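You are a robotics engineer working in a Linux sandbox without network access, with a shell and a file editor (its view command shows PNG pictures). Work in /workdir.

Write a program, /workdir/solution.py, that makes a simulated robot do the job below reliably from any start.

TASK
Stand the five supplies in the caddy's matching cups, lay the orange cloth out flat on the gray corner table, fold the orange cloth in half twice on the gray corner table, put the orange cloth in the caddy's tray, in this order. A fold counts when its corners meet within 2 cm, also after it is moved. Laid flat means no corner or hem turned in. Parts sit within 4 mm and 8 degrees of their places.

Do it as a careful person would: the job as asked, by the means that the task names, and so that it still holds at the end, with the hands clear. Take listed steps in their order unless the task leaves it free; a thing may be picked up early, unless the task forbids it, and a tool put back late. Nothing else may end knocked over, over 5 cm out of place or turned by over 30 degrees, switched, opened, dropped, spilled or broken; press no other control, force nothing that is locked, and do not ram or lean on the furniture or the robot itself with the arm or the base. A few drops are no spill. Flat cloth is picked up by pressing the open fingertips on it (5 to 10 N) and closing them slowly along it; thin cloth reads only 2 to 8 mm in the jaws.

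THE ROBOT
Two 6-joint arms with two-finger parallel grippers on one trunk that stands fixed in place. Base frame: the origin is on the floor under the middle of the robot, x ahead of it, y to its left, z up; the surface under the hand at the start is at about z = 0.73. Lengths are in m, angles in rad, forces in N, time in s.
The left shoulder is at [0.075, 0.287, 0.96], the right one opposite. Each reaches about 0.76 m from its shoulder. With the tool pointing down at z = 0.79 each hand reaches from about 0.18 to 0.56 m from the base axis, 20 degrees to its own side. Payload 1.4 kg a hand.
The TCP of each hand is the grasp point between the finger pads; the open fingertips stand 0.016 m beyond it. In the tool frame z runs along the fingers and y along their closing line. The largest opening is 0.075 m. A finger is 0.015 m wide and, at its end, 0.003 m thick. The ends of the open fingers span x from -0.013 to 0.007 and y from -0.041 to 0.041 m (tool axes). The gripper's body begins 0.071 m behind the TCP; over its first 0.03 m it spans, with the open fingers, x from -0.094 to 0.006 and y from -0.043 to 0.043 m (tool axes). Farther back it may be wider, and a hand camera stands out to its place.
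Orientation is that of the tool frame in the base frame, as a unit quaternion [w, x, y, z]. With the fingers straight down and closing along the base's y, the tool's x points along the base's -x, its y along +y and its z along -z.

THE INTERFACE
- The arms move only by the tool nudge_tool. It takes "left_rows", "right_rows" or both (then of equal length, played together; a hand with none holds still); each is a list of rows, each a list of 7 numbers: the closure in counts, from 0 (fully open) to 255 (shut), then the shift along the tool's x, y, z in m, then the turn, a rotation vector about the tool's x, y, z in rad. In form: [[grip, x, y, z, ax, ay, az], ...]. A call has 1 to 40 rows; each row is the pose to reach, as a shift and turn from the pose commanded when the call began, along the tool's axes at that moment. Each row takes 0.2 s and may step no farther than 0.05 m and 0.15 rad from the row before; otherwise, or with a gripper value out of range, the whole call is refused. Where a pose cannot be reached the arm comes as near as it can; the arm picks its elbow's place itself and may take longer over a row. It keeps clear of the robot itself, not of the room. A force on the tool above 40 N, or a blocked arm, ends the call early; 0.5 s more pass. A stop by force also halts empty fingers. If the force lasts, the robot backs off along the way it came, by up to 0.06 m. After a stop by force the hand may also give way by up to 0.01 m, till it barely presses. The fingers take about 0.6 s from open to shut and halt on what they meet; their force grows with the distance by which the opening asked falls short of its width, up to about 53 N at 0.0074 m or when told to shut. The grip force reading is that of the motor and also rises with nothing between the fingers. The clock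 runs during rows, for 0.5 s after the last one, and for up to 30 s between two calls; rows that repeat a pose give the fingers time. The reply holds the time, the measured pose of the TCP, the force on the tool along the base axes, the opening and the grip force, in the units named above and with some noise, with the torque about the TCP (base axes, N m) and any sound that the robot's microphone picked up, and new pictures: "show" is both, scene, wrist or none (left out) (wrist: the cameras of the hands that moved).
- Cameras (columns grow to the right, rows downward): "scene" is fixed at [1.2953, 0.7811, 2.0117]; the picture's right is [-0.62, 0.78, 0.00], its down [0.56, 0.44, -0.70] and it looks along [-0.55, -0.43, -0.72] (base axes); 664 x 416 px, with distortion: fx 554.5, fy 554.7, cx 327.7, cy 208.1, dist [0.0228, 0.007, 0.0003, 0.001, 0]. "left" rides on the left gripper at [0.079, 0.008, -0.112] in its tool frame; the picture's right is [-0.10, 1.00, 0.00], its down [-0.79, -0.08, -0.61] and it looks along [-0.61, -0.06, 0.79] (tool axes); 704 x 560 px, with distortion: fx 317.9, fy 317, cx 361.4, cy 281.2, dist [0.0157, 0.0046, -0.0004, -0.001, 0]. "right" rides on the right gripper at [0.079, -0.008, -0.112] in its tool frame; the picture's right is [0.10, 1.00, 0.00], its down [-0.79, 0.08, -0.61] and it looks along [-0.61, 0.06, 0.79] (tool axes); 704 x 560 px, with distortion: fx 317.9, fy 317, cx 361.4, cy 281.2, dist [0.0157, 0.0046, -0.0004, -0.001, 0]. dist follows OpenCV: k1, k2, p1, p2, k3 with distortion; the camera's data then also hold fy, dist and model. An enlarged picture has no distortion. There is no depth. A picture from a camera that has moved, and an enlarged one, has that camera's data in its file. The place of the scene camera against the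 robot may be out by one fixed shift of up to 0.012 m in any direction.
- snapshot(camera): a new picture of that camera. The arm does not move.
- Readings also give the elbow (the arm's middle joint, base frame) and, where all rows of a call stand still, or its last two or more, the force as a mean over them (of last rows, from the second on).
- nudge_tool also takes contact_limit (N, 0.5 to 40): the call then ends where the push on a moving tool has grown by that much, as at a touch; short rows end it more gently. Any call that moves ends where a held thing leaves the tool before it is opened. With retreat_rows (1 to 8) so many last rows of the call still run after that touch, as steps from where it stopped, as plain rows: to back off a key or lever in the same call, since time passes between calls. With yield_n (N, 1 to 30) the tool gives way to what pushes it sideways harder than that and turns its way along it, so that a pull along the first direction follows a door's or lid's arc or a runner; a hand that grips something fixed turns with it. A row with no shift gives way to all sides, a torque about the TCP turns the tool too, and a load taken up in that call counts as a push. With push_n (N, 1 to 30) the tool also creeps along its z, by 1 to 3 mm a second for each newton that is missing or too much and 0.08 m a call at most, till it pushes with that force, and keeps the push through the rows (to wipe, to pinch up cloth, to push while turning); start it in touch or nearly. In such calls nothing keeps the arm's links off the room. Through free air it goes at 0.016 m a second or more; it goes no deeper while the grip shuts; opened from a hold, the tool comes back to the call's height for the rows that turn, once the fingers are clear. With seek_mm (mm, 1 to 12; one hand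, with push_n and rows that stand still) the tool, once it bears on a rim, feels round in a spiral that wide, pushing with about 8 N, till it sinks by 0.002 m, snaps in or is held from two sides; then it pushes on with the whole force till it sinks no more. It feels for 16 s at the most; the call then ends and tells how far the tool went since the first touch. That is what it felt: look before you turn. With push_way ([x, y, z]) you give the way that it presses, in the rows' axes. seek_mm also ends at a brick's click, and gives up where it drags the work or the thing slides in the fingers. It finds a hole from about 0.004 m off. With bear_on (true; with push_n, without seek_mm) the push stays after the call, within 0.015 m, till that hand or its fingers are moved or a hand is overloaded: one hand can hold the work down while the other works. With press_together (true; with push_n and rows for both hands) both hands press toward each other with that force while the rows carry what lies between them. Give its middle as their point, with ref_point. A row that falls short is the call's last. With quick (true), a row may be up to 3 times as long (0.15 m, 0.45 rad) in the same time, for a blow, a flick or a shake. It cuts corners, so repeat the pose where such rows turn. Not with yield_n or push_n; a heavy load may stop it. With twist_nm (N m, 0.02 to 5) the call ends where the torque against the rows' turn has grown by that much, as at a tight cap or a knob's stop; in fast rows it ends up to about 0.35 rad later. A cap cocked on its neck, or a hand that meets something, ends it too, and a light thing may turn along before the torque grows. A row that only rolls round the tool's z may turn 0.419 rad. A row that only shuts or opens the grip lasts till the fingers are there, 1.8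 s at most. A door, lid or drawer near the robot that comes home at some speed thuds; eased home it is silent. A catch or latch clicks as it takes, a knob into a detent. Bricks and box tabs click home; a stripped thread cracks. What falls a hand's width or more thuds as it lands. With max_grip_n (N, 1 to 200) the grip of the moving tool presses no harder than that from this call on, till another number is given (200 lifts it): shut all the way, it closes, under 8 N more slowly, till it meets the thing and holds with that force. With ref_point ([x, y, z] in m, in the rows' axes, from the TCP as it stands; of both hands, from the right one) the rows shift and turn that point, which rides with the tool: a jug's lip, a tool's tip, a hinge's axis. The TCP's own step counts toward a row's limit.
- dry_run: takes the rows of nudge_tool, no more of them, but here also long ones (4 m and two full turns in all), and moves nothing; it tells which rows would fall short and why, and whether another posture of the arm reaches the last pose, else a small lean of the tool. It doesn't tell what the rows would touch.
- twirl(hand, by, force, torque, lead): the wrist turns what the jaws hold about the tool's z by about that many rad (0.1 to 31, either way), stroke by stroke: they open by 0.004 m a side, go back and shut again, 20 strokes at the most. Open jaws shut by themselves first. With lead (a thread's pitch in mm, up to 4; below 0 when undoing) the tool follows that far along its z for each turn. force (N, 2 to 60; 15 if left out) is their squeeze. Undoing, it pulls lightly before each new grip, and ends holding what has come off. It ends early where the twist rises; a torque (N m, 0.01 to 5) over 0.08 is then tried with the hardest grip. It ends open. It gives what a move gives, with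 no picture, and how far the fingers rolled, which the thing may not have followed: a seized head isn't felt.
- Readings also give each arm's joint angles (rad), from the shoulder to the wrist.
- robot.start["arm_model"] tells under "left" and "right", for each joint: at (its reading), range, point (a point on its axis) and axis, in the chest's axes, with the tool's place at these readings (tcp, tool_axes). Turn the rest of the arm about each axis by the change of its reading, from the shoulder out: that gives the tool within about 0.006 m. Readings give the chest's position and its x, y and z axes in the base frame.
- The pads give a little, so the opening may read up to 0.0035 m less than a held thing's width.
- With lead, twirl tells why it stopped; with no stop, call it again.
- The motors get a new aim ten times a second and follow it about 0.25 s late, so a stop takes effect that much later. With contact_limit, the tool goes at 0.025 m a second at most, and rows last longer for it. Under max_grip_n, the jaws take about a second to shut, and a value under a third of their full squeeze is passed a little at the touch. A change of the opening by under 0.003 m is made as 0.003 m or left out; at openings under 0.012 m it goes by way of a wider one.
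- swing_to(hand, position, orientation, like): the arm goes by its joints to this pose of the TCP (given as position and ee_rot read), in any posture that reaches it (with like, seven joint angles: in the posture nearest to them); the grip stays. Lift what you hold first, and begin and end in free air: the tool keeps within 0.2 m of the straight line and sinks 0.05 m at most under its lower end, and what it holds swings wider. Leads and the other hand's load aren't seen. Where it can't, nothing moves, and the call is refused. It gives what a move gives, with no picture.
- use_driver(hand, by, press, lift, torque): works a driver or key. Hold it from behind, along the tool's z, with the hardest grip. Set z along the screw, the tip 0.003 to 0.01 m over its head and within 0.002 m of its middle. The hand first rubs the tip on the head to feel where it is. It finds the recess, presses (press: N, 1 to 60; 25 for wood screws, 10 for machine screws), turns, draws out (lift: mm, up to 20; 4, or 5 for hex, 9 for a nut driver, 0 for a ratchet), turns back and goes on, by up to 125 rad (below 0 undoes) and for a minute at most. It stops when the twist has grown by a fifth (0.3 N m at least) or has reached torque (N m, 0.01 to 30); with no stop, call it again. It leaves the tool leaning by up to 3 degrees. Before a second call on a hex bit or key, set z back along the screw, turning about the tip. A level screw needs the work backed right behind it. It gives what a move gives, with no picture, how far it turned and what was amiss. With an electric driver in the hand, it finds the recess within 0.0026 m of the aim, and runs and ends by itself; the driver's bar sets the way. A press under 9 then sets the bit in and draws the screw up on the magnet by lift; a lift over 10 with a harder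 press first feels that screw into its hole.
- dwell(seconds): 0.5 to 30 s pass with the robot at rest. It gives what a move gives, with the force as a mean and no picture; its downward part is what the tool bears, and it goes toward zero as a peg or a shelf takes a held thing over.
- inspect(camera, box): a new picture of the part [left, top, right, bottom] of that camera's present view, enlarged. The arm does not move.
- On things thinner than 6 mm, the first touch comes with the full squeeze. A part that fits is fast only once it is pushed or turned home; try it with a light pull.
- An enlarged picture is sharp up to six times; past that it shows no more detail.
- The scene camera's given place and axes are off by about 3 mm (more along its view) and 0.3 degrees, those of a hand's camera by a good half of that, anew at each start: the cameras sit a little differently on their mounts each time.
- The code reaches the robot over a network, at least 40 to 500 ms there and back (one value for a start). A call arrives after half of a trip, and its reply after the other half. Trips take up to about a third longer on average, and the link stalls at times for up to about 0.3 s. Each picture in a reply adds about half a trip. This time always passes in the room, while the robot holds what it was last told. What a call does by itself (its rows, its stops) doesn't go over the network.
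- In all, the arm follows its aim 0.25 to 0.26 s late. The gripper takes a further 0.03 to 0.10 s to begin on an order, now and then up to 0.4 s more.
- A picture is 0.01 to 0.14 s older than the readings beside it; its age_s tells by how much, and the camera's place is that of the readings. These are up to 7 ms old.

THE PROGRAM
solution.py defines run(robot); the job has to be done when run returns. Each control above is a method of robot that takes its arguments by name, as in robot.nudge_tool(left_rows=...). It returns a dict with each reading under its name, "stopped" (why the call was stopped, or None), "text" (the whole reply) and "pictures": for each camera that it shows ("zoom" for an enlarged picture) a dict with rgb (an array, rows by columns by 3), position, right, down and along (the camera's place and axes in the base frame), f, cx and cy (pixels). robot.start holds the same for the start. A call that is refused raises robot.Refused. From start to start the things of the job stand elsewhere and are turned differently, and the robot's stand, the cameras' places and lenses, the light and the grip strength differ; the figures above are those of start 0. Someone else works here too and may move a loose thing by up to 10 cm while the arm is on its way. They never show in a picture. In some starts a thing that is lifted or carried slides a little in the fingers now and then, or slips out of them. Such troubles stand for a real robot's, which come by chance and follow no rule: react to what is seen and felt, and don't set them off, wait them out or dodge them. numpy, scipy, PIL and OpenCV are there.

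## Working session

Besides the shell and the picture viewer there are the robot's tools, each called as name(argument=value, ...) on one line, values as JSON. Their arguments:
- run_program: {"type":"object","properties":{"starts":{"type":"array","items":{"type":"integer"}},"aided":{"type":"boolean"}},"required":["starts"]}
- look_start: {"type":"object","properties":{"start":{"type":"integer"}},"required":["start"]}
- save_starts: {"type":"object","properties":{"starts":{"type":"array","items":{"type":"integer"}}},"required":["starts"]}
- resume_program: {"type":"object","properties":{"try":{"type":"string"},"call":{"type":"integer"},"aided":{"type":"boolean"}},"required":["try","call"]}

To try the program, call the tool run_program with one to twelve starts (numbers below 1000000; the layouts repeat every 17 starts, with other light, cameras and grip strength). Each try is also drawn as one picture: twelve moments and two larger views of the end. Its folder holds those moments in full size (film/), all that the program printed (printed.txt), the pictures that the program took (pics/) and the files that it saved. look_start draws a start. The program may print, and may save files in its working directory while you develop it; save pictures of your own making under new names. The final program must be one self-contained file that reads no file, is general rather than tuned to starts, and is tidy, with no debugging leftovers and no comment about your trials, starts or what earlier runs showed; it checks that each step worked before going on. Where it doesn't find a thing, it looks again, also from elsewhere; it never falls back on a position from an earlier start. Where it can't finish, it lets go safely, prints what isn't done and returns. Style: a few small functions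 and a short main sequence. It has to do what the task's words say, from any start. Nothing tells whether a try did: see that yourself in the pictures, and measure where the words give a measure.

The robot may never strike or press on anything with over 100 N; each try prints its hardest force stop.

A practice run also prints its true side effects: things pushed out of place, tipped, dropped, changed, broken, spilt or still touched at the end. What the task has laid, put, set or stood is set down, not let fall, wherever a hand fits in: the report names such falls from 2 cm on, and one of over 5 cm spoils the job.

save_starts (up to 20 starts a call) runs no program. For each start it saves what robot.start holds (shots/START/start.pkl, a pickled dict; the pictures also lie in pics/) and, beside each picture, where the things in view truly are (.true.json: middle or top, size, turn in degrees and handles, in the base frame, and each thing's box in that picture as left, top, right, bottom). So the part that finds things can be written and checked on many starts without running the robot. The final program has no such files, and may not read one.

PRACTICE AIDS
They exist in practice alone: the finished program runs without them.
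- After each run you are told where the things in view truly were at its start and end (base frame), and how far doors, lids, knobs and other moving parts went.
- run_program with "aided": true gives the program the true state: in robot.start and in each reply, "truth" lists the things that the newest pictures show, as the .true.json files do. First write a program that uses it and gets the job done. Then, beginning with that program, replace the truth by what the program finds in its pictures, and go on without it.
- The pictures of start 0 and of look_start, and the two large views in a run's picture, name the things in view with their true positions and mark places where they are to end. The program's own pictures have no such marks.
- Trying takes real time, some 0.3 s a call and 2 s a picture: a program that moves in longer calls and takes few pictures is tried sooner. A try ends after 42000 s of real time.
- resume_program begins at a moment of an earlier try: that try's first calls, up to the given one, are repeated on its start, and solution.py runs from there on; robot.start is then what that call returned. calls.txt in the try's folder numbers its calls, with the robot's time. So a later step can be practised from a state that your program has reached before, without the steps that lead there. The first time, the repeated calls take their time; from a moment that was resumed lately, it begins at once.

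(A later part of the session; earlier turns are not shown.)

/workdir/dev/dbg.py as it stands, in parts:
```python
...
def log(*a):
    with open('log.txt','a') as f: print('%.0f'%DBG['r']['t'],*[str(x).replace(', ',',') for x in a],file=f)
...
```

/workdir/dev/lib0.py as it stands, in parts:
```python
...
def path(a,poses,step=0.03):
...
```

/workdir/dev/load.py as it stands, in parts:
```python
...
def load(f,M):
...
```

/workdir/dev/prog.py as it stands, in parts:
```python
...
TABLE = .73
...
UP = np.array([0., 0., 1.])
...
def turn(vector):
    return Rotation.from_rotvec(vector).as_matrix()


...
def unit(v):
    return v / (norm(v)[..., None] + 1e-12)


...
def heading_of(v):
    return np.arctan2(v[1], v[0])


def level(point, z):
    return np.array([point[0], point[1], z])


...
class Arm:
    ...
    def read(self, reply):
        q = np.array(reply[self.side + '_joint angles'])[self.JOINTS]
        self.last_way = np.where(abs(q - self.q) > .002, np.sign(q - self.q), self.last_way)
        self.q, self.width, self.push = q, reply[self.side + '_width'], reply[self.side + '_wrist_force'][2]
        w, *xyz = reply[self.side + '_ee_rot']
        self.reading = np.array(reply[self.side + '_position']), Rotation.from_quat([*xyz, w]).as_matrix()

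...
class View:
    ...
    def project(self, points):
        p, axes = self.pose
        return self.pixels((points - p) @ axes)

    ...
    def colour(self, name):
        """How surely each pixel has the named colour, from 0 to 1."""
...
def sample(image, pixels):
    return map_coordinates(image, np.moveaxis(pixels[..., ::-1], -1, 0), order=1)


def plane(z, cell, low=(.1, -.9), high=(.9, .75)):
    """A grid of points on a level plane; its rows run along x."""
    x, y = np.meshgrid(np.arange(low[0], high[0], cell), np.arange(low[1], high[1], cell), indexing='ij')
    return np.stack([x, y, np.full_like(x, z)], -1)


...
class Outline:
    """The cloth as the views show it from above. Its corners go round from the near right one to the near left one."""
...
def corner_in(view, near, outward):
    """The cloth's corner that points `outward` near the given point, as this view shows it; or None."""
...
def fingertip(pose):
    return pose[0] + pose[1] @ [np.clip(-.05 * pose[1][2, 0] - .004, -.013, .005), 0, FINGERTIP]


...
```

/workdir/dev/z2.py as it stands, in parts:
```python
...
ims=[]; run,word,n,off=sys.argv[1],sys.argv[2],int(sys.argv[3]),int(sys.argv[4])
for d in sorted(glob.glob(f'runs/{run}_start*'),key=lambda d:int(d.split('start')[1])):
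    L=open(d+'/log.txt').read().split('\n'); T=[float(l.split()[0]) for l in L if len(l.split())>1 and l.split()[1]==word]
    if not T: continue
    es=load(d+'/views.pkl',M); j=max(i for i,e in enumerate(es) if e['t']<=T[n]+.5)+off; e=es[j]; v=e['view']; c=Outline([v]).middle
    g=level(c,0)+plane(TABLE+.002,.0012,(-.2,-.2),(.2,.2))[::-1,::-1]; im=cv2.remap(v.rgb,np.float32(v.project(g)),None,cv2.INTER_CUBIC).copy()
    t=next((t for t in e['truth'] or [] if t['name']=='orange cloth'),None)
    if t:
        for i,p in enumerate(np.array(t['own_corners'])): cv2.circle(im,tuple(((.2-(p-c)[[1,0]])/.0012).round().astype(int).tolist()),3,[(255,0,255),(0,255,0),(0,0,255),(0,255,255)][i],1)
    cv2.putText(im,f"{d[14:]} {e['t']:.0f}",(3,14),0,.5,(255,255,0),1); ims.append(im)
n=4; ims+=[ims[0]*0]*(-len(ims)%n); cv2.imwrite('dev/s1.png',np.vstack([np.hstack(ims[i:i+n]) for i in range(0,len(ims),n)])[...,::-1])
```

View /workdir/dev/s1.png

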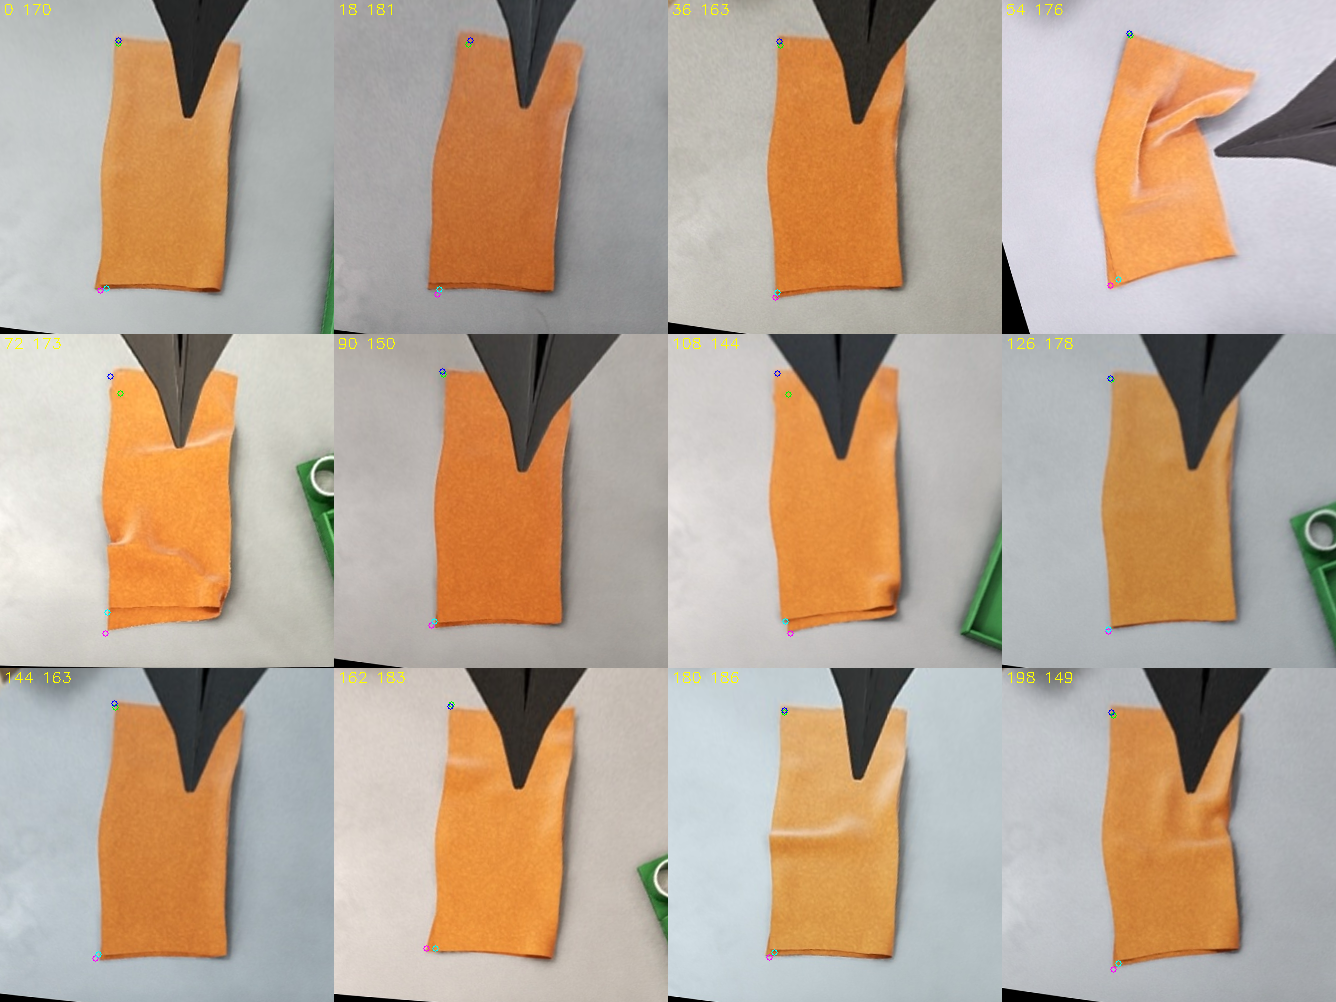

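```bash
cd /workdir; cat > dev/z3.py <<'E'
import sys,glob; sys.path[:0]=['dev']
import prog as M; from prog import *; from load import *
ims=[]; run=sys.argv[1]
for d in sorted(glob.glob(f'runs/{run}_start*'),key=lambda d:int(d.split('start')[1])):
    L=open(d+'/log.txt').read().split('\n'); T=[float(l.split()[0]) for l in L if len(l.split())>1 and l.split()[1]=='pinch'][0]; T0=float(L[0].split()[0])
    es=[e for e in load(d+'/views.pkl',M) if T0<e['t']<T]; e=es[0] if sys.argv[2]=='0' else es[-3]; v=e['view']
    t=next((t for t in e['truth'] or [] if t['name']=='orange cloth'),None); C=np.array(t['own_corners']); c=C.mean(0); ax=unit(level(C[1]-C[0]+C[2]-C[3],0)); R=turn(heading_of(ax)*UP)
    print(d[14:],round(np.degrees(heading_of(ax))),np.round((C-c)@R*1e3)[:,:2].tolist())
    g=level(c,0)+plane(TABLE+.002,.0011,(-.18,-.18),(.18,.18))[::-1,::-1]@R.T; im=cv2.remap(v.rgb,np.float32(v.project(g)),None,cv2.INTER_CUBIC).copy()
    P=((.18-((C-c)@R)[:,[1,0]])/.0011).round().astype(int); cv2.polylines(im,[P.astype(np.int32)],True,(0,0,255),1)
    cv2.putText(im,f"{d[14:]} {e['t']:.0f}",(3,14),0,.5,(255,255,0),1); ims.append(im)
n=4; ims+=[ims[0]*0]*(-len(ims)%n); cv2.imwrite('dev/s1.png',np.vstack([np.hstack(ims[i:i+n]) for i in range(0,len(ims),n)])[...,::-1])
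E
python dev/z3.py 031 1; python - <<'E'
import json,glob
for k in (0,1,2):
    f=glob.glob(f'/workdir/shots/{k}/pics/*scene*.true.json')[0]; T=json.load(open(f)); T=T if isinstance(T,list) else T.get('things',T)
    print([t for t in T if 'cloth' in t['name']])
E
```

```text
0 -87 [[-154.0, -152.0], [149.0, -152.0], [154.0, 152.0], [-148.0, 152.0]]
18 -91 [[-154.0, -152.0], [148.0, -152.0], [153.0, 152.0], [-147.0, 152.0]]
36 -88 [[-154.0, -151.0], [149.0, -152.0], [153.0, 152.0], [-148.0, 151.0]]
54 -96 [[-151.0, -151.0], [144.0, -152.0], [154.0, 152.0], [-147.0, 151.0]]
72 -88 [[-154.0, -152.0], [148.0, -152.0], [154.0, 152.0], [-147.0, 152.0]]
90 -90 [[-154.0, -151.0], [148.0, -152.0], [154.0, 152.0], [-149.0, 152.0]]
108 -89 [[-155.0, -151.0], [149.0, -152.0], [154.0, 152.0], [-148.0, 151.0]]
126 -91 [[-155.0, -151.0], [148.0, -152.0], [154.0, 152.0], [-148.0, 151.0]]
144 -88 [[-155.0, -152.0], [149.0, -152.0], [154.0, 152.0], [-148.0, 152.0]]
162 -88 [[-154.0, -151.0], [148.0, -152.0], [154.0, 152.0], [-147.0, 151.0]]
180 -89 [[-154.0, -150.0], [148.0, -152.0], [155.0, 152.0], [-149.0, 150.0]]
198 -88 [[-154.0, -151.0], [149.0, -152.0], [154.0, 152.0], [-148.0, 151.0]]
[{'name': 'orange cloth', 'centre': [0.554, 0.382, 0.731], 'corners': [[0.387, 0.249, 0.731], [0.689, 0.22, 0.731], [0.709, 0.519, 0.714], [0.41, 0.551, 0.731]], 'top_z': 0.732, 'own_corners': [[0.41, 0.551, 0.731], [0.387, 0.249, 0.731], [0.689, 0.22, 0.731], [0.709, 0.519, 0.714]], 'lies_open': 1.0, 'box': [307, 261, 467, 393]}]
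[{'name': 'orange cloth', 'centre': [0.563, 0.342, 0.731], 'corners': [[0.461, 0.155, 0.731], [0.751, 0.246, 0.731], [0.655, 0.532, 0.733], [0.365, 0.441, 0.731]], 'top_z': 0.733, 'own_corners': [[0.365, 0.441, 0.731], [0.461, 0.155, 0.731], [0.751, 0.246, 0.731], [0.655, 0.532, 0.733]], 'lies_open': 1.0, 'box': [261, 265, 476, 419]}]
[{'name': 'orange cloth', 'centre': [0.479, 0.28, 0.731], 'corners': [[0.322, 0.136, 0.731], [0.626, 0.129, 0.731], [0.626, 0.431, 0.733], [0.323, 0.438, 0.731]], 'top_z': 0.733, 'own_corners': [[0.323, 0.438, 0.731], [0.322, 0.136, 0.731], [0.626, 0.129, 0.731], [0.626, 0.431, 0.733]], 'lies_open': 1.0, 'box': [284, 303, 432, 417]}]
```

View /workdir/dev/s1.png

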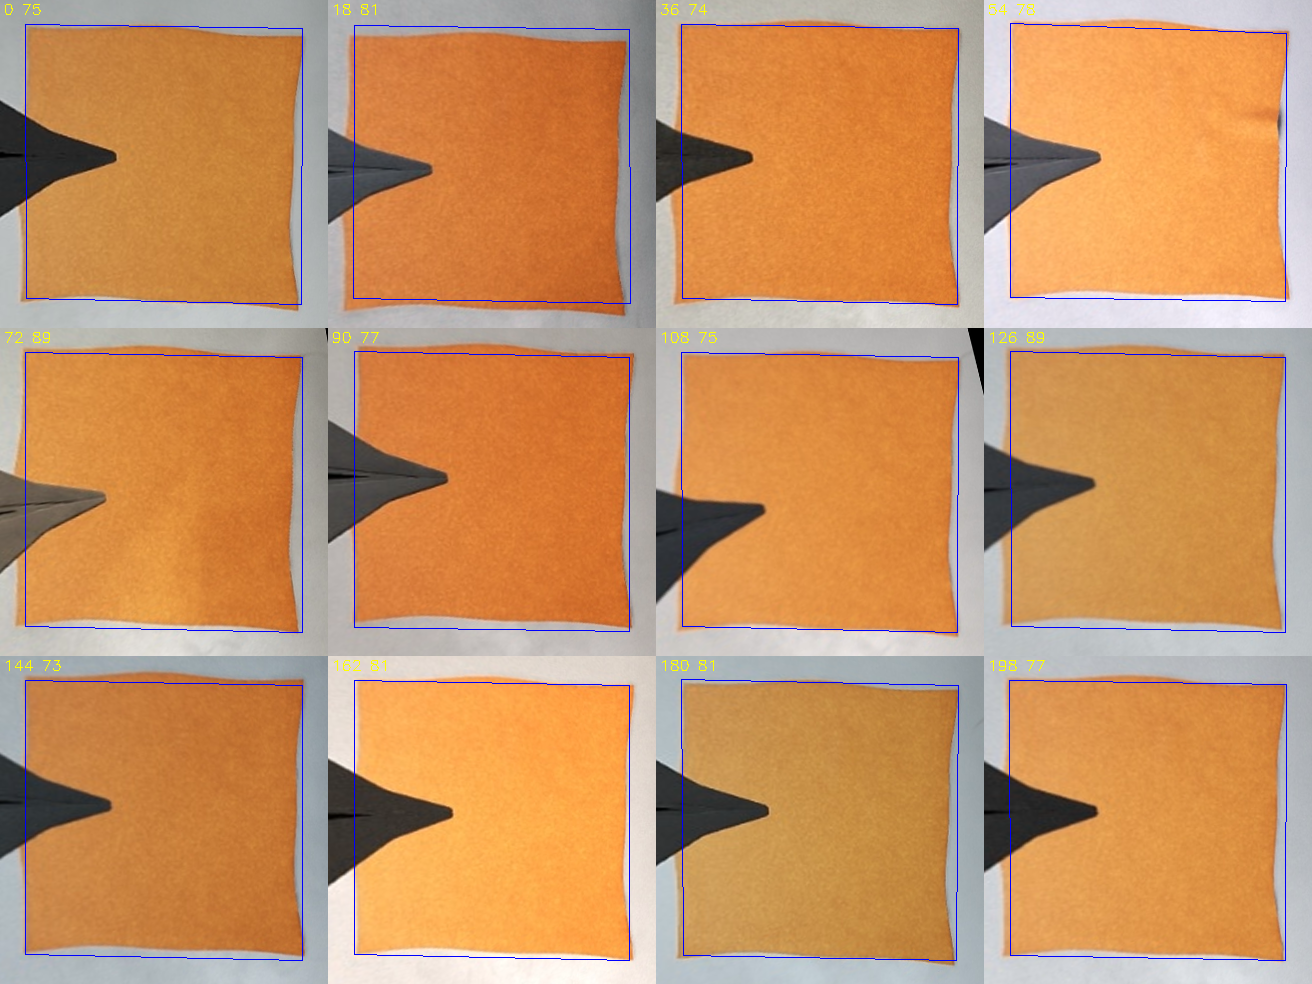

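```bash
cd /workdir; cat > dev/z4.py <<'E'
import sys,glob; sys.path[:0]=['dev']
import prog as M; from prog import *; from load import *
np.set_printoptions(suppress=True,precision=1,linewidth=220)
A=[]
for run in sys.argv[1:]:
  for d in sorted(glob.glob(f'runs/{run}_start*'),key=lambda d:int(d.split('start')[1])):
    L=open(d+'/log.txt').read().split('\n'); T=[float(l.split()[0]) for l in L if len(l.split())>1 and l.split()[1]=='pinch']; T0=float(L[0].split()[0])
    if not T: continue
    T=T[0]; al=load(d+'/views.pkl',M); es=[e for e in al if T0<e['t']<T]; e=es[-3]; v=e['view']; tc=lambda e:np.array(next(t for t in e['truth'] if t['name']=='orange cloth')['own_corners'])
    C=tc(e); ahead=unit(level(C[2]-C[1]+C[3]-C[0],0)); R=turn(heading_of(ahead)*UP); post=[e for e in al if e['t']>T][:2]; C2=tc(post[1])
    D=(C2-C)@R*1e3; f=[fingertip(e['view'].pose) for e in post]
    print(d[5:],'drawn R',D[[1,2],0],'L',D[[0,3],0],'| mid R %.1f L %.1f'%(D[[1,2],0].mean(),D[[0,3],0].mean()),'| est tip-mid',np.array([((f[0]-C[[1,2]].mean(0))@R)[:2],((f[1]-C[[0,3]].mean(0))@R)[:2]]).ravel()*1e3,[l[l.index('fold1')+6:] for l in L if 'fold1' in l][:1])
    # edge shapes in corner-normalised coordinates
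    o=Outline([v]); H=cv2.getPerspectiveTransform(np.float32([[0,0],[1,0],[1,1],[0,1]]),np.float32(v.project(o.corners))); u=np.linspace(1/16,15/16,15); s=np.arange(-.06,.06,.001); out=[]
    for pts in(lambda a,b:(b,a),lambda a,b:(1+b,a),lambda a,b:(a,b),lambda a,b:(a,1+b)):
        a,b=np.meshgrid(u,s,indexing='ij'); P=cv2.perspectiveTransform(np.dstack(pts(a,b)).astype(np.float32),H); val=sample(v.colour('orange'),P); fr=sample(v.free,P).min(1)>0
        g=abs(np.gradient(gaussian_filter1d(val,3,1),axis=1)); out.append(np.where(fr,s[g.argmax(1)]*302,np.nan))
    if o.whole or 1: A.append(out)
A=np.nanmedian(A,0)
for n,a in zip(('near dx(y right->left)','far  dx','right dy(x near->far)','left dy'),A): print(n.ljust(24),a)
E
python dev/z4.py 031 030 2>&1 | grep -v Warn
```

```text
  A=np.nanmedian(A,0)
031_start0 drawn R [ 15.  -23.1] L [ 16. -28.] | mid R -4.0 L -6.0 | est tip-mid [-14.3  14.8   1.6 -18.7] ['[[0,4],[4,5]] top 16']
031_start18 drawn R [ 11.1 -25. ] L [  8.1 -33.1] | mid R -6.9 L -12.5 | est tip-mid [-0.5 17.6 -7.5 -4.7] ['[[-2,3],[1,3]] top 16']
031_start36 drawn R [ 18. -21.] L [ 13. -27.] | mid R -1.5 L -7.0 | est tip-mid [ -5.5  13.3 -12.7 -13.3] ['[[-2,4],[2,4]] top 15']
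031_start54 drawn R [ 16.7 -18.2] L [ 17.6 -24.3] | mid R -0.7 L -3.3 | est tip-mid [ -8.8  23.5   0.6 -19.9] ['[[-1,5],[-20,4]] top 16']
031_start72 drawn R [ 15.2 -20. ] L [ 29.2 -21. ] | mid R -2.4 L 4.1 | est tip-mid [ -4.3  14.1  -9.  -22. ] ['[[-13,21],[0,29]] top 24']
031_start90 drawn R [ 14.1 -22. ] L [ 12. -27.] | mid R -4.0 L -7.5 | est tip-mid [ -5.6   5.2  -5.1 -29.9] ['[[-1,3],[3,4]] top 16']
031_start108 drawn R [ 21. -22.] L [ 39. -22.] | mid R -0.5 L 8.5 | est tip-mid [ -3.7  21.8  -9.7 -21.1] ['[[-12,27],[-7,13]] top 21']
031_start126 drawn R [ 31.5 -21.2] L [ 11.5 -29.2] | mid R 5.1 L -8.8 | est tip-mid [  3.8  14.4  -6.  -22. ] ['[[0,0],[1,1]] top 15']
031_start144 drawn R [ 23. -17.] L [ 16. -24.] | mid R 3.0 L -4.0 | est tip-mid [ -1.2  17.6  -5.3 -24.1] ['[[-3,4],[3,4]] top 16']
031_start162 drawn R [ 29.7 -27.1] L [ 15.7 -32.1] | mid R 1.3 L -8.2 | est tip-mid [  1.5  26.   -8.5 -28.3] ['[[-1,-1],[6,1]] top 16']
031_start180 drawn R [ 16. -19.] L [ 12. -29.] | mid R -1.5 L -8.5 | est tip-mid [ -4.7  20.7  -6.9 -16.4] ['[[0,3],[1,5]] top 15']
031_start198 drawn R [ 30.  -19.9] L [ 12.9 -25. ] | mid R 5.0 L -6.0 | est tip-mid [  1.7  18.4  -5.8 -19.2] ['[[-3,5],[2,6]] top 16']
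030_start0 drawn R [ 14.9 -19.9] L [ 15.  -32.9] | mid R -2.5 L -9.0 | est tip-mid [ -8.   16.8  -5.4 -16.4] ['[[-13,5],[-8,7]] top 30']
030_start18 drawn R [ 30.2 -14.2] L [  9.2 -34.2] | mid R 8.0 L -12.5 | est tip-mid [-0.3 22.2 -7.3 -5.7] ['[[16,3],[-8,3]] top 27']
030_start36 drawn R [ 12.1 -22.9] L [ 16.  -22.9] | mid R -5.4 L -3.4 | est tip-mid [ -9.5   8.5  -7.8 -13.8] ['[[-4,5],[-5,8]] top 14']
030_start54 drawn R [ 13.3 -19. ] L [ 18.9 -28. ] | mid R -2.8 L -4.5 | est tip-mid [-11.9  17.5  -2.  -23.8] ['[[-2,6],[-5,9]] top 14']
030_start72 drawn R [ 33. -19.] L [ 15. -23.] | mid R 7.0 L -4.0 | est tip-mid [  4.5  17.8  -4.4 -20.5] ['[[-1,-2],[-42,22]] top 21']
030_start90 drawn R [ 14.1 -22. ] L [ 11.1 -28. ] | mid R -4.0 L -8.5 | est tip-mid [ -5.6   8.1  -5.4 -29.2] ['[[-15,6],[-7,7]] top 28']
030_start108 drawn R [ 31. -25.] L [ 14. -38.] | mid R 3.0 L -12.0 | est tip-mid [ -0.3  23.3 -10.8 -21.4] ['[[-2,-3],[-29,-1]] top 17']
030_start126 drawn R [ 26.3 -22. ] L [ 13.3 -26. ] | mid R 2.2 L -6.4 | est tip-mid [  0.9  12.4  -4.1 -22.6] ['[[-9,6],[-6,8]] top 16']
030_start144 drawn R [ 18. -21.] L [ 18. -23.] | mid R -1.5 L -2.5 | est tip-mid [ -2.4   8.8  -5.7 -22.1] ['[[-5,4],[-8,8]] top 16']
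030_start162 drawn R [ 30.9 -18.9] L [  9.9 -32.9] | mid R 6.0 L -11.5 | est tip-mid [ -4.5  13.8  -9.3 -25.3] []
030_start180 drawn R [ 15.1 -19.1] L [ 11.1 -28.1] | mid R -2.0 L -8.5 | est tip-mid [ -7.2  19.6  -6.4 -16. ] ['[[-8,6],[-8,8]] top 14']
030_start198 drawn R [ 20. -20.] L [ 11. -28.] | mid R -0.0 L -8.5 | est tip-mid [ -0.5  12.   -8.9 -19.4] ['[[-2,4],[-7,10]] top 16']
near dx(y right->left)   [-1.2  1.1  3.8  5.6  6.3  6.   6.   6.   7.1  8.3  9.1  7.9  5.6  2.7 -0.6]
far  dx                  [3.6 3.  2.7 3.3 4.8 6.8 nan nan nan nan nan 5.  3.5 3.  2.9]
right dy(x near->far)    [-2.  -1.2 -1.4 -1.8 -3.3 -5.7 -7.9 -8.9 -9.1 -8.5 -6.5 -5.1 -3.9 -3.3 -3.3]
left dy                  [ 0.9 -1.2 -2.4 -3.  -2.4 -2.1 -2.1 -2.4 -3.3 -4.5 -5.1 -5.1 -4.2 -2.   0.6]
```

```bash
cd /workdir; cat > dev/z5.py <<'E'
import sys,glob,re; sys.path[:0]=['dev']
import prog as M; from prog import *; from load import *
np.set_printoptions(suppress=True,precision=1,linewidth=220)
S={0:[],1:[]}
for run in sys.argv[1:]:
  for d in sorted(glob.glob(f'runs/{run}_start*'),key=lambda d:int(d.split('start')[1])):
    L=open(d+'/log.txt').read().split('\n'); T=[float(l.split()[0]) for l in L if len(l.split())>1 and l.split()[1]=='pinch']; T0=float(L[0].split()[0])
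    if not T: continue
    T=T[0]; al=load(d+'/views.pkl',M); es=[e for e in al if T0<e['t']<T]; tc=lambda e:np.array(next(t for t in e['truth'] if t['name']=='orange cloth')['own_corners'])
    C=tc(es[-3]); ahead=unit(level(C[2]-C[1]+C[3]-C[0],0)); R=turn(heading_of(ahead)*UP); v=R[:,1]; post=[e for e in al if e['t']>T][:2]; D=(tc(post[1])-C)@R*1e3; row=[]
    off=eval(re.search(r'(\[\[.*\]\])',[l for l in L if 'pinch' in l][0]).group(1))
    for i,(e,pair,out) in enumerate(zip(es[-2:],([1,2],[0,3]),(-v,v))):
        w=e['view']; c=[corner_in(w,p,unit(out+k*ahead)) for p,k in zip(C[pair],(-1,1))]
        if c[0] is None or c[1] is None: row.append('none'); continue
        E=((np.array(c)-C[pair])@R)[:,:2]*1e3; tip=E[:,0].mean()-1+off[i][0]; f=((fingertip(post[i]['view'].pose)-C[pair].mean(0))@R)[0]*1e3
        row.append(f"err{E.ravel()} eye{((w.eye-C[pair].mean(0))@R*1e3).round()} tip {tip:.1f} after {f:.1f} drawn {D[pair,0].mean():.1f}"); S[i].append([*E.ravel(),tip,f,D[pair,0].mean()])
    print(d[5:].replace('start',''),*row,sep=' | ')
for i in 0,1: print(np.median(S[i],0),np.std(S[i],0))
E
python dev/z5.py 031 030 2>&1 | grep -v Warn
```

```text
031_0 | err[ -2.8   6.6 -10.9   1.9] eye[   2. -118.  171.] tip -8.9 after -14.3 drawn -4.0 | err[5.4 4.1 4.1 2.4] eye[  -4. -114.  195.] tip 7.7 after 1.6 drawn -6.0
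031_18 | err[3.5 8.1 3.  7.1] eye[   9. -107.  174.] tip 0.3 after -0.5 drawn -6.9 | err[ 3.3 16.9  4.2 18.4] eye[  -2. -103.  195.] tip 1.7 after -7.5 drawn -12.5
031_36 | err[-5.  -0.2 -1.7  0.5] eye[   4. -127.  172.] tip -4.4 after -5.5 drawn -1.5 | err[-9.7  7.3 -2.6 10.8] eye[  -2. -115.  197.] tip -7.2 after -12.7 drawn -7.0
031_54 | err[-9.   9.7 -5.3  9.9] eye[   6. -124.  178.] tip -7.1 after -8.8 drawn -0.7 | err[ 5.1 -2.6  7.3  1.9] eye[ -12. -120.  194.] tip 4.2 after 0.6 drawn -3.3
031_72 | err[-1.   0.8 -0.8 -0.5] eye[   3. -154.  156.] tip -2.9 after -4.3 drawn -2.4 | err[-0.7  0.3  3.3  0.7] eye[  -3. -118.  195.] tip -1.7 after -9.0 drawn 4.1
031_90 | err[-0.4 -4.  -5.4 -5.3] eye[  -1. -127.  174.] tip -2.9 after -5.6 drawn -4.0 | err[ 2.9 -6.2  3.9 -6.7] eye[  -8. -123.  195.] tip 1.4 after -5.1 drawn -7.5
031_108 | err[ 1.2  3.8 -2.   3.5] eye[   3. -148.  152.] tip -2.4 after -3.7 drawn -0.5 | err[-1.3  1.7 -1.3  1.2] eye[  -8. -113.  195.] tip -3.3 after -9.7 drawn 8.5
031_126 | err[ 3.6 -2.9  2.1 -1.4] eye[  -6. -128.  168.] tip 0.8 after 3.8 drawn 5.1 | err[ 2.8 -0.1  5.7  1.5] eye[  -4. -122.  198.] tip 3.2 after -6.0 drawn -8.8
031_144 | err[-2.3 -1.   0.   2.7] eye[   4. -126.  171.] tip -2.1 after -1.2 drawn 3.0 | err[-2.8 -4.7 -1.   0.5] eye[  -9. -121.  197.] tip -0.9 after -5.3 drawn -4.0
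031_162 | err[ 0.8  2.2 -2.4  4.1] eye[ -12. -121.  171.] tip 1.2 after 1.5 drawn 1.3 | err[ 1.4 -3.  -1.  -0.7] eye[ -11. -114.  193.] tip 0.2 after -8.5 drawn -8.2
031_180 | err[-1.5  8.  -3.   7.5] eye[   6. -114.  178.] tip -3.3 after -4.7 drawn -1.5 | err[1.7 5.8 0.7 3.3] eye[  -2. -114.  192.] tip -0.8 after -6.9 drawn -8.5
031_198 | err[ 1.5 -0.3 -4.5 -1.9] eye[   8. -124.  169.] tip -3.5 after 1.7 drawn 5.0 | err[-1.7  0.3  1.3  1.7] eye[  -2. -119.  195.] tip -0.2 after -5.8 drawn -6.0
030_0 | err[ 0.2  6.5 -7.9  3. ] eye[   7. -115.  171.] tip -3.9 after -8.0 drawn -2.5 | err[4.7 5.9 4.4 4.6] eye[  -3. -113.  191.] tip 3.5 after -5.4 drawn -9.0
030_18 | err[ 3.2 10.1  4.   9.1] eye[   6. -105.  177.] tip -0.4 after -0.3 drawn 8.0 | err[ 2.3 16.1  4.2 18.4] eye[  -1. -102.  193.] tip 2.3 after -7.3 drawn -12.5
030_36 | err[-6.2 -1.2 -4.5 -1.4] eye[   8. -130.  173.] tip -7.3 after -9.5 drawn -5.4 | err[-8.2  7.2  1.2 10. ] eye[   0. -115.  198.] tip -2.5 after -7.8 drawn -3.4
030_54 | err[-9.6 10.  -5.8 10.1] eye[   3. -124.  176.] tip -9.7 after -11.9 drawn -2.8 | err[ 6.  -2.8  6.5  0.5] eye[ -11. -121.  193.] tip 5.2 after -2.0 drawn -4.5
030_72 | err[-0.5  2.  -0.5 -1.3] eye[   4. -142.  164.] tip -1.5 after 4.5 drawn 7.0 | err[-1.   0.5  2.8 -0.7] eye[  -4. -118.  195.] tip -3.1 after -4.4 drawn -4.0
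030_90 | err[-0.7 -4.3 -3.9 -4.6] eye[   1. -128.  175.] tip -1.3 after -5.6 drawn -4.0 | err[ 1.9 -5.2  2.9 -5.7] eye[ -10. -123.  194.] tip 1.4 after -5.4 drawn -8.5
030_108 | err[ 0.5  4.  -3.8  2.2] eye[   3. -146.  152.] tip -4.6 after -0.3 drawn 3.0 | err[-1.   2.5 -0.3  1.2] eye[  -5. -113.  195.] tip -3.6 after -10.8 drawn -12.0
030_126 | err[ 2.3 -2.2  2.1 -1.4] eye[  -6. -132.  169.] tip -0.8 after 0.9 drawn 2.2 | err[2.  0.6 4.5 1.2] eye[  -5. -122.  196.] tip 0.2 after -4.1 drawn -6.4
030_144 | err[ 1.  -3.5 -0.8 -1.5] eye[   5. -126.  175.] tip -1.9 after -2.4 drawn -1.5 | err[-3.8 -2.7 -0.7  1.8] eye[ -10. -118.  196.] tip -2.3 after -5.7 drawn -2.5
030_162 | err[ 2.5 -0.1 -4.7  1.1] eye[  11. -143.  162.] tip -5.1 after -4.5 drawn 6.0 | err[ 1.2 -2.8 -2.8 -2.2] eye[ -11. -115.  197.] tip -1.8 after -9.3 drawn -11.5
030_180 | err[-1.5  8.5 -3.7  6.6] eye[   8. -116.  178.] tip -2.6 after -7.2 drawn -2.0 | err[1.5 5.8 2.6 5.3] eye[  -2. -112.  191.] tip 0.1 after -6.4 drawn -8.5
030_198 | err[ 3.  -0.5 -1.5  0. ] eye[   8. -122.  173.] tip -1.3 after -0.5 drawn -0.0 | err[-2.7  0.3  1.3  2.7] eye[  -4. -117.  194.] tip -3.7 after -8.9 drawn -8.5
[-0.1  1.4 -2.7  1.5 -2.8 -4.  -1.1] [3.6 4.7 3.4 4.3 2.8 4.7 4. ]
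[ 1.5  0.4  2.7  1.6 -0.1 -6.2 -7.2] [3.9 5.8 2.8 6.  3.3 3.2 4.8]
```

```bash
cd /workdir; for s in 72 108 90; do T=$(grep -m1 pinch runs/031_start$s/log.txt | cut -d' ' -f1); awk -v T=$T '$2>T-8 && $2<T+3' runs/031_start$s/trace.txt | sed 's/ q\[[^]]*\]//g; s/_rows//g' | cut -c1-230; echo; done
```

```text
42 103.4 {'right': 3, 'left': 3} | l [0.404 0.426 0.751] w0.04 F[-0.4, -0.9, 3.3] | r [0.415 0.155 0.752] w0.04 F[1.6, 0.6, 1.4] 
43 105.1 {'right': 4, 'left': 4} | l [0.404 0.426 0.749] w0.04 F[1.8, 0.1, 11.9] | r [0.415 0.154 0.75 ] w0.0398 F[3.9, 3.9, 10.8] 
44 108.2 {'max_grip_n': 25, 'right': 1, 'left': 1} | l [0.405 0.425 0.749] w0.0023 F[0.4, -0.4, 12.0] | r [0.417 0.155 0.749] w0.0021 F[0.9, -1.8, 8.9] 
45 109.9 {'right': 4, 'left': 4} | l [0.405 0.425 0.75 ] w0.0023 F[-1.8, -0.6, 5.2] | r [0.418 0.158 0.752] w0.0021 F[0.8, 0.6, 0.7] 
46 111.2 {'max_grip_n': 200, 'right': 2, 'left': 2} | l [0.405 0.425 0.75 ] w0.0021 F[-0.7, 0.0, 5.5] | r [0.417 0.157 0.752] w0.0021 F[-0.4, -1.4, 1.6] 
47 112.7 {'right': 3, 'left': 3} | l [0.397 0.423 0.761] w0.0018 F[-1.0, -0.5, -1.0] | r [0.414 0.155 0.759] w0.0021 F[1.7, 1.9, -1.3] 
48 113.7 {'show': 'wrist', 'right': 1} | r [0.414 0.155 0.759] w0.0021 F[1.0, 1.2, -0.6] 

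41 86.1 {'right': 4, 'left': 4} | l [0.419 0.432 0.748] w0.0401 F[-2.2, -0.9, 4.5] | r [0.424 0.163 0.75 ] w0.0401 F[0.5, -0.1, 3.7] 
42 87.5 {'right': 4, 'left': 4} | l [0.418 0.432 0.747] w0.0401 F[-2.6, -1.8, 10.6] | r [0.424 0.163 0.748] w0.0401 F[-1.8, -3.4, 9.9] 
43 90.7 {'max_grip_n': 25, 'right': 1, 'left': 1} | l [0.419 0.432 0.747] w0.0024 F[0.8, 0.7, 12.1] | r [0.424 0.165 0.748] w0.002 F[-3.8, -4.1, 9.1] 
44 92.1 {'right': 4, 'left': 4} | l [0.419 0.433 0.748] w0.0024 F[-1.4, -0.5, 4.9] | r [0.424 0.167 0.751] w0.002 F[-5.8, -5.8, 1.0] 
45 93.0 {'max_grip_n': 200, 'right': 2, 'left': 2} | l [0.419 0.433 0.748] w0.002 F[-0.6, -0.7, 4.8] | r [0.425 0.168 0.75 ] w0.002 F[-1.1, -1.1, 1.6] 
46 94.2 {'right': 3, 'left': 3} | l [0.412 0.43  0.762] w0.002 F[0.2, -0.6, -0.7] | r [0.423 0.168 0.775] w0.002 F[-3.9, -5.1, 1.0] 
47 95.0 {'show': 'wrist', 'right': 1} | r [0.423 0.168 0.775] w0.002 F[-2.0, -2.9, 1.9] 
48 95.8 {'show': 'wrist', 'left': 1} | l [0.412 0.43  0.762] w0.002 F[-0.1, -1.1, -2.1] 

43 89.9 {'right': 3, 'left': 3} | l [0.441 0.348 0.752] w0.0398 F[-1.6, -0.7, 6.0] | r [0.437 0.082 0.751] w0.04 F[-4.2, -4.8, 0.8] 
44 91.3 {'right': 4, 'left': 4} | l [0.44  0.348 0.751] w0.0398 F[-0.8, 0.2, 12.4] | r [0.437 0.082 0.748] w0.04 F[1.3, 1.1, 8.9] 
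45 94.3 {'max_grip_n': 25, 'right': 1, 'left': 1} | l [0.443 0.348 0.751] w0.0025 F[0.0, 0.8, 13.0] | r [0.437 0.082 0.747] w0.0025 F[-1.3, -1.8, 9.9] 
46 95.7 {'right': 4, 'left': 4} | l [0.443 0.347 0.751] w0.0025 F[-1.2, -1.2, 5.2] | r [0.437 0.082 0.749] w0.0025 F[-1.9, -2.9, 4.1] 
47 96.8 {'max_grip_n': 200, 'right': 2, 'left': 2} | l [0.443 0.347 0.751] w0.0022 F[-1.6, 0.0, 5.0] | r [0.437 0.083 0.749] w0.0022 F[-0.5, -0.8, 3.1] 
48 98.0 {'right': 3, 'left': 3} | l [0.434 0.346 0.758] w0.0022 F[1.3, -0.8, -2.3] | r [0.434 0.079 0.759] w0.0022 F[-0.7, -0.8, -0.4] 
49 98.8 {'show': 'wrist', 'right': 1} | r [0.434 0.08  0.759] w0.0022 F[-1.9, -0.2, -0.9] 
50 99.8 {'show': 'wrist', 'left': 1} | l [0.434 0.346 0.757] w0.0022 F[-0.4, -0.3, -1.4] 
```

```bash
cd /workdir; python dev/z2.py 031 turned 0 0; cp dev/s1.png dev/s2.png; for s in 54 180; do T=$(grep -m1 turned runs/031_start$s/log.txt | cut -d' ' -f1); awk -v T=$T '$2>T-22 && $2<T-4' runs/031_start$s/trace.txt | sed 's/_rows//g' | cut -c1-200; echo; done
```

```text
62 129.8 {'left': 16} | l [0.416 0.253 0.774] q[ 0.22  0.7   1.76  0.69  1.55 -0.8 ] w0.075 F[-0.6, 0.6, 1.4] 
63 130.8 {'left': 2} | l [0.412 0.253 0.751] q[ 0.22  0.76  1.77  0.64  1.54 -0.8 ] w0.075 F[-3.2, 0.0, 2.6] 
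64 131.8 {'left': 2} | l [0.413 0.253 0.75 ] q[ 0.22  0.76  1.77  0.64  1.54 -0.8 ] w0.075 F[-1.2, -0.6, 3.9] 
65 133.2 {'push_n': 5, 'push_way': [-0.0, 0.0, 1.0], 'left': 4} | l [0.413 0.253 0.75 ] q[ 0.22  0.76  1.77  0.64  1.54 -0.8 ] w0.075 F[-2.7, -0.2, 6.8] 
66 136.9 {'push_n': 5, 'push_way': [-0.0, 0.0, 1.0], 'left': 16} | l [0.461 0.146 0.751] q[0.28 0.99 1.31 0.87 1.52 0.82] w0.075 F[-5.1, 1.7, 6.0] 
67 138.7 {'left': 6} | l [0.462 0.146 0.825] q[0.28 0.89 1.18 1.11 1.53 0.83] w0.075 F[-1.8, 0.5, -1.1] 
68 143.2 {'left': 19} | l [0.419 0.339 0.99 ] q[-0.12  0.33  1.39  1.34  1.26 -1.36] w0.0 F[3.1, 0.0, 1.8] 

63 141.8 {'left': 17} | l [0.416 0.296 0.772] q[ 0.11  0.72  1.73  0.73  1.57 -0.77] w0.0749 F[0.0, 0.7, 1.2] 
64 143.0 {'left': 2} | l [0.416 0.294 0.752] q[ 0.11  0.77  1.73  0.69  1.56 -0.76] w0.0749 F[-1.8, 1.0, 1.9] 
65 144.1 {'left': 2} | l [0.416 0.294 0.749] q[ 0.11  0.77  1.74  0.68  1.56 -0.77] w0.0749 F[0.7, 0.6, 3.2] 
66 145.7 {'push_n': 5, 'push_way': [0.0, 0.0, 1.0], 'left': 4} | l [0.416 0.294 0.749] q[ 0.11  0.78  1.74  0.68  1.56 -0.77] w0.0749 F[-1.2, 0.8, 6.2] 
67 149.6 {'push_n': 5, 'push_way': [0.0, 0.0, 1.0], 'left': 16} | l [0.424 0.135 0.748] q[0.32 0.88 1.52 0.79 1.54 1.08] w0.0749 F[-6.4, 3.8, 6.9] 
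68 151.6 {'left': 6} | l [0.422 0.135 0.825] q[0.32 0.75 1.44 1.03 1.54 1.09] w0.0749 F[2.7, 0.0, -0.8] 
69 157.4 {'left': 23} | l [0.42  0.339 0.99 ] q[-0.12  0.36  1.35  1.39  1.28 -1.29] w0.0 F[6.7, 0.7, 3.3] 
70 158.4 {'show': 'wrist', 'left': 1} | l [0.42  0.339 0.99 ] q[-0.12  0.36  1.35  1.39  1.28 -1.29] w0.0 F[2.1, 0.0, 0.5] 
```

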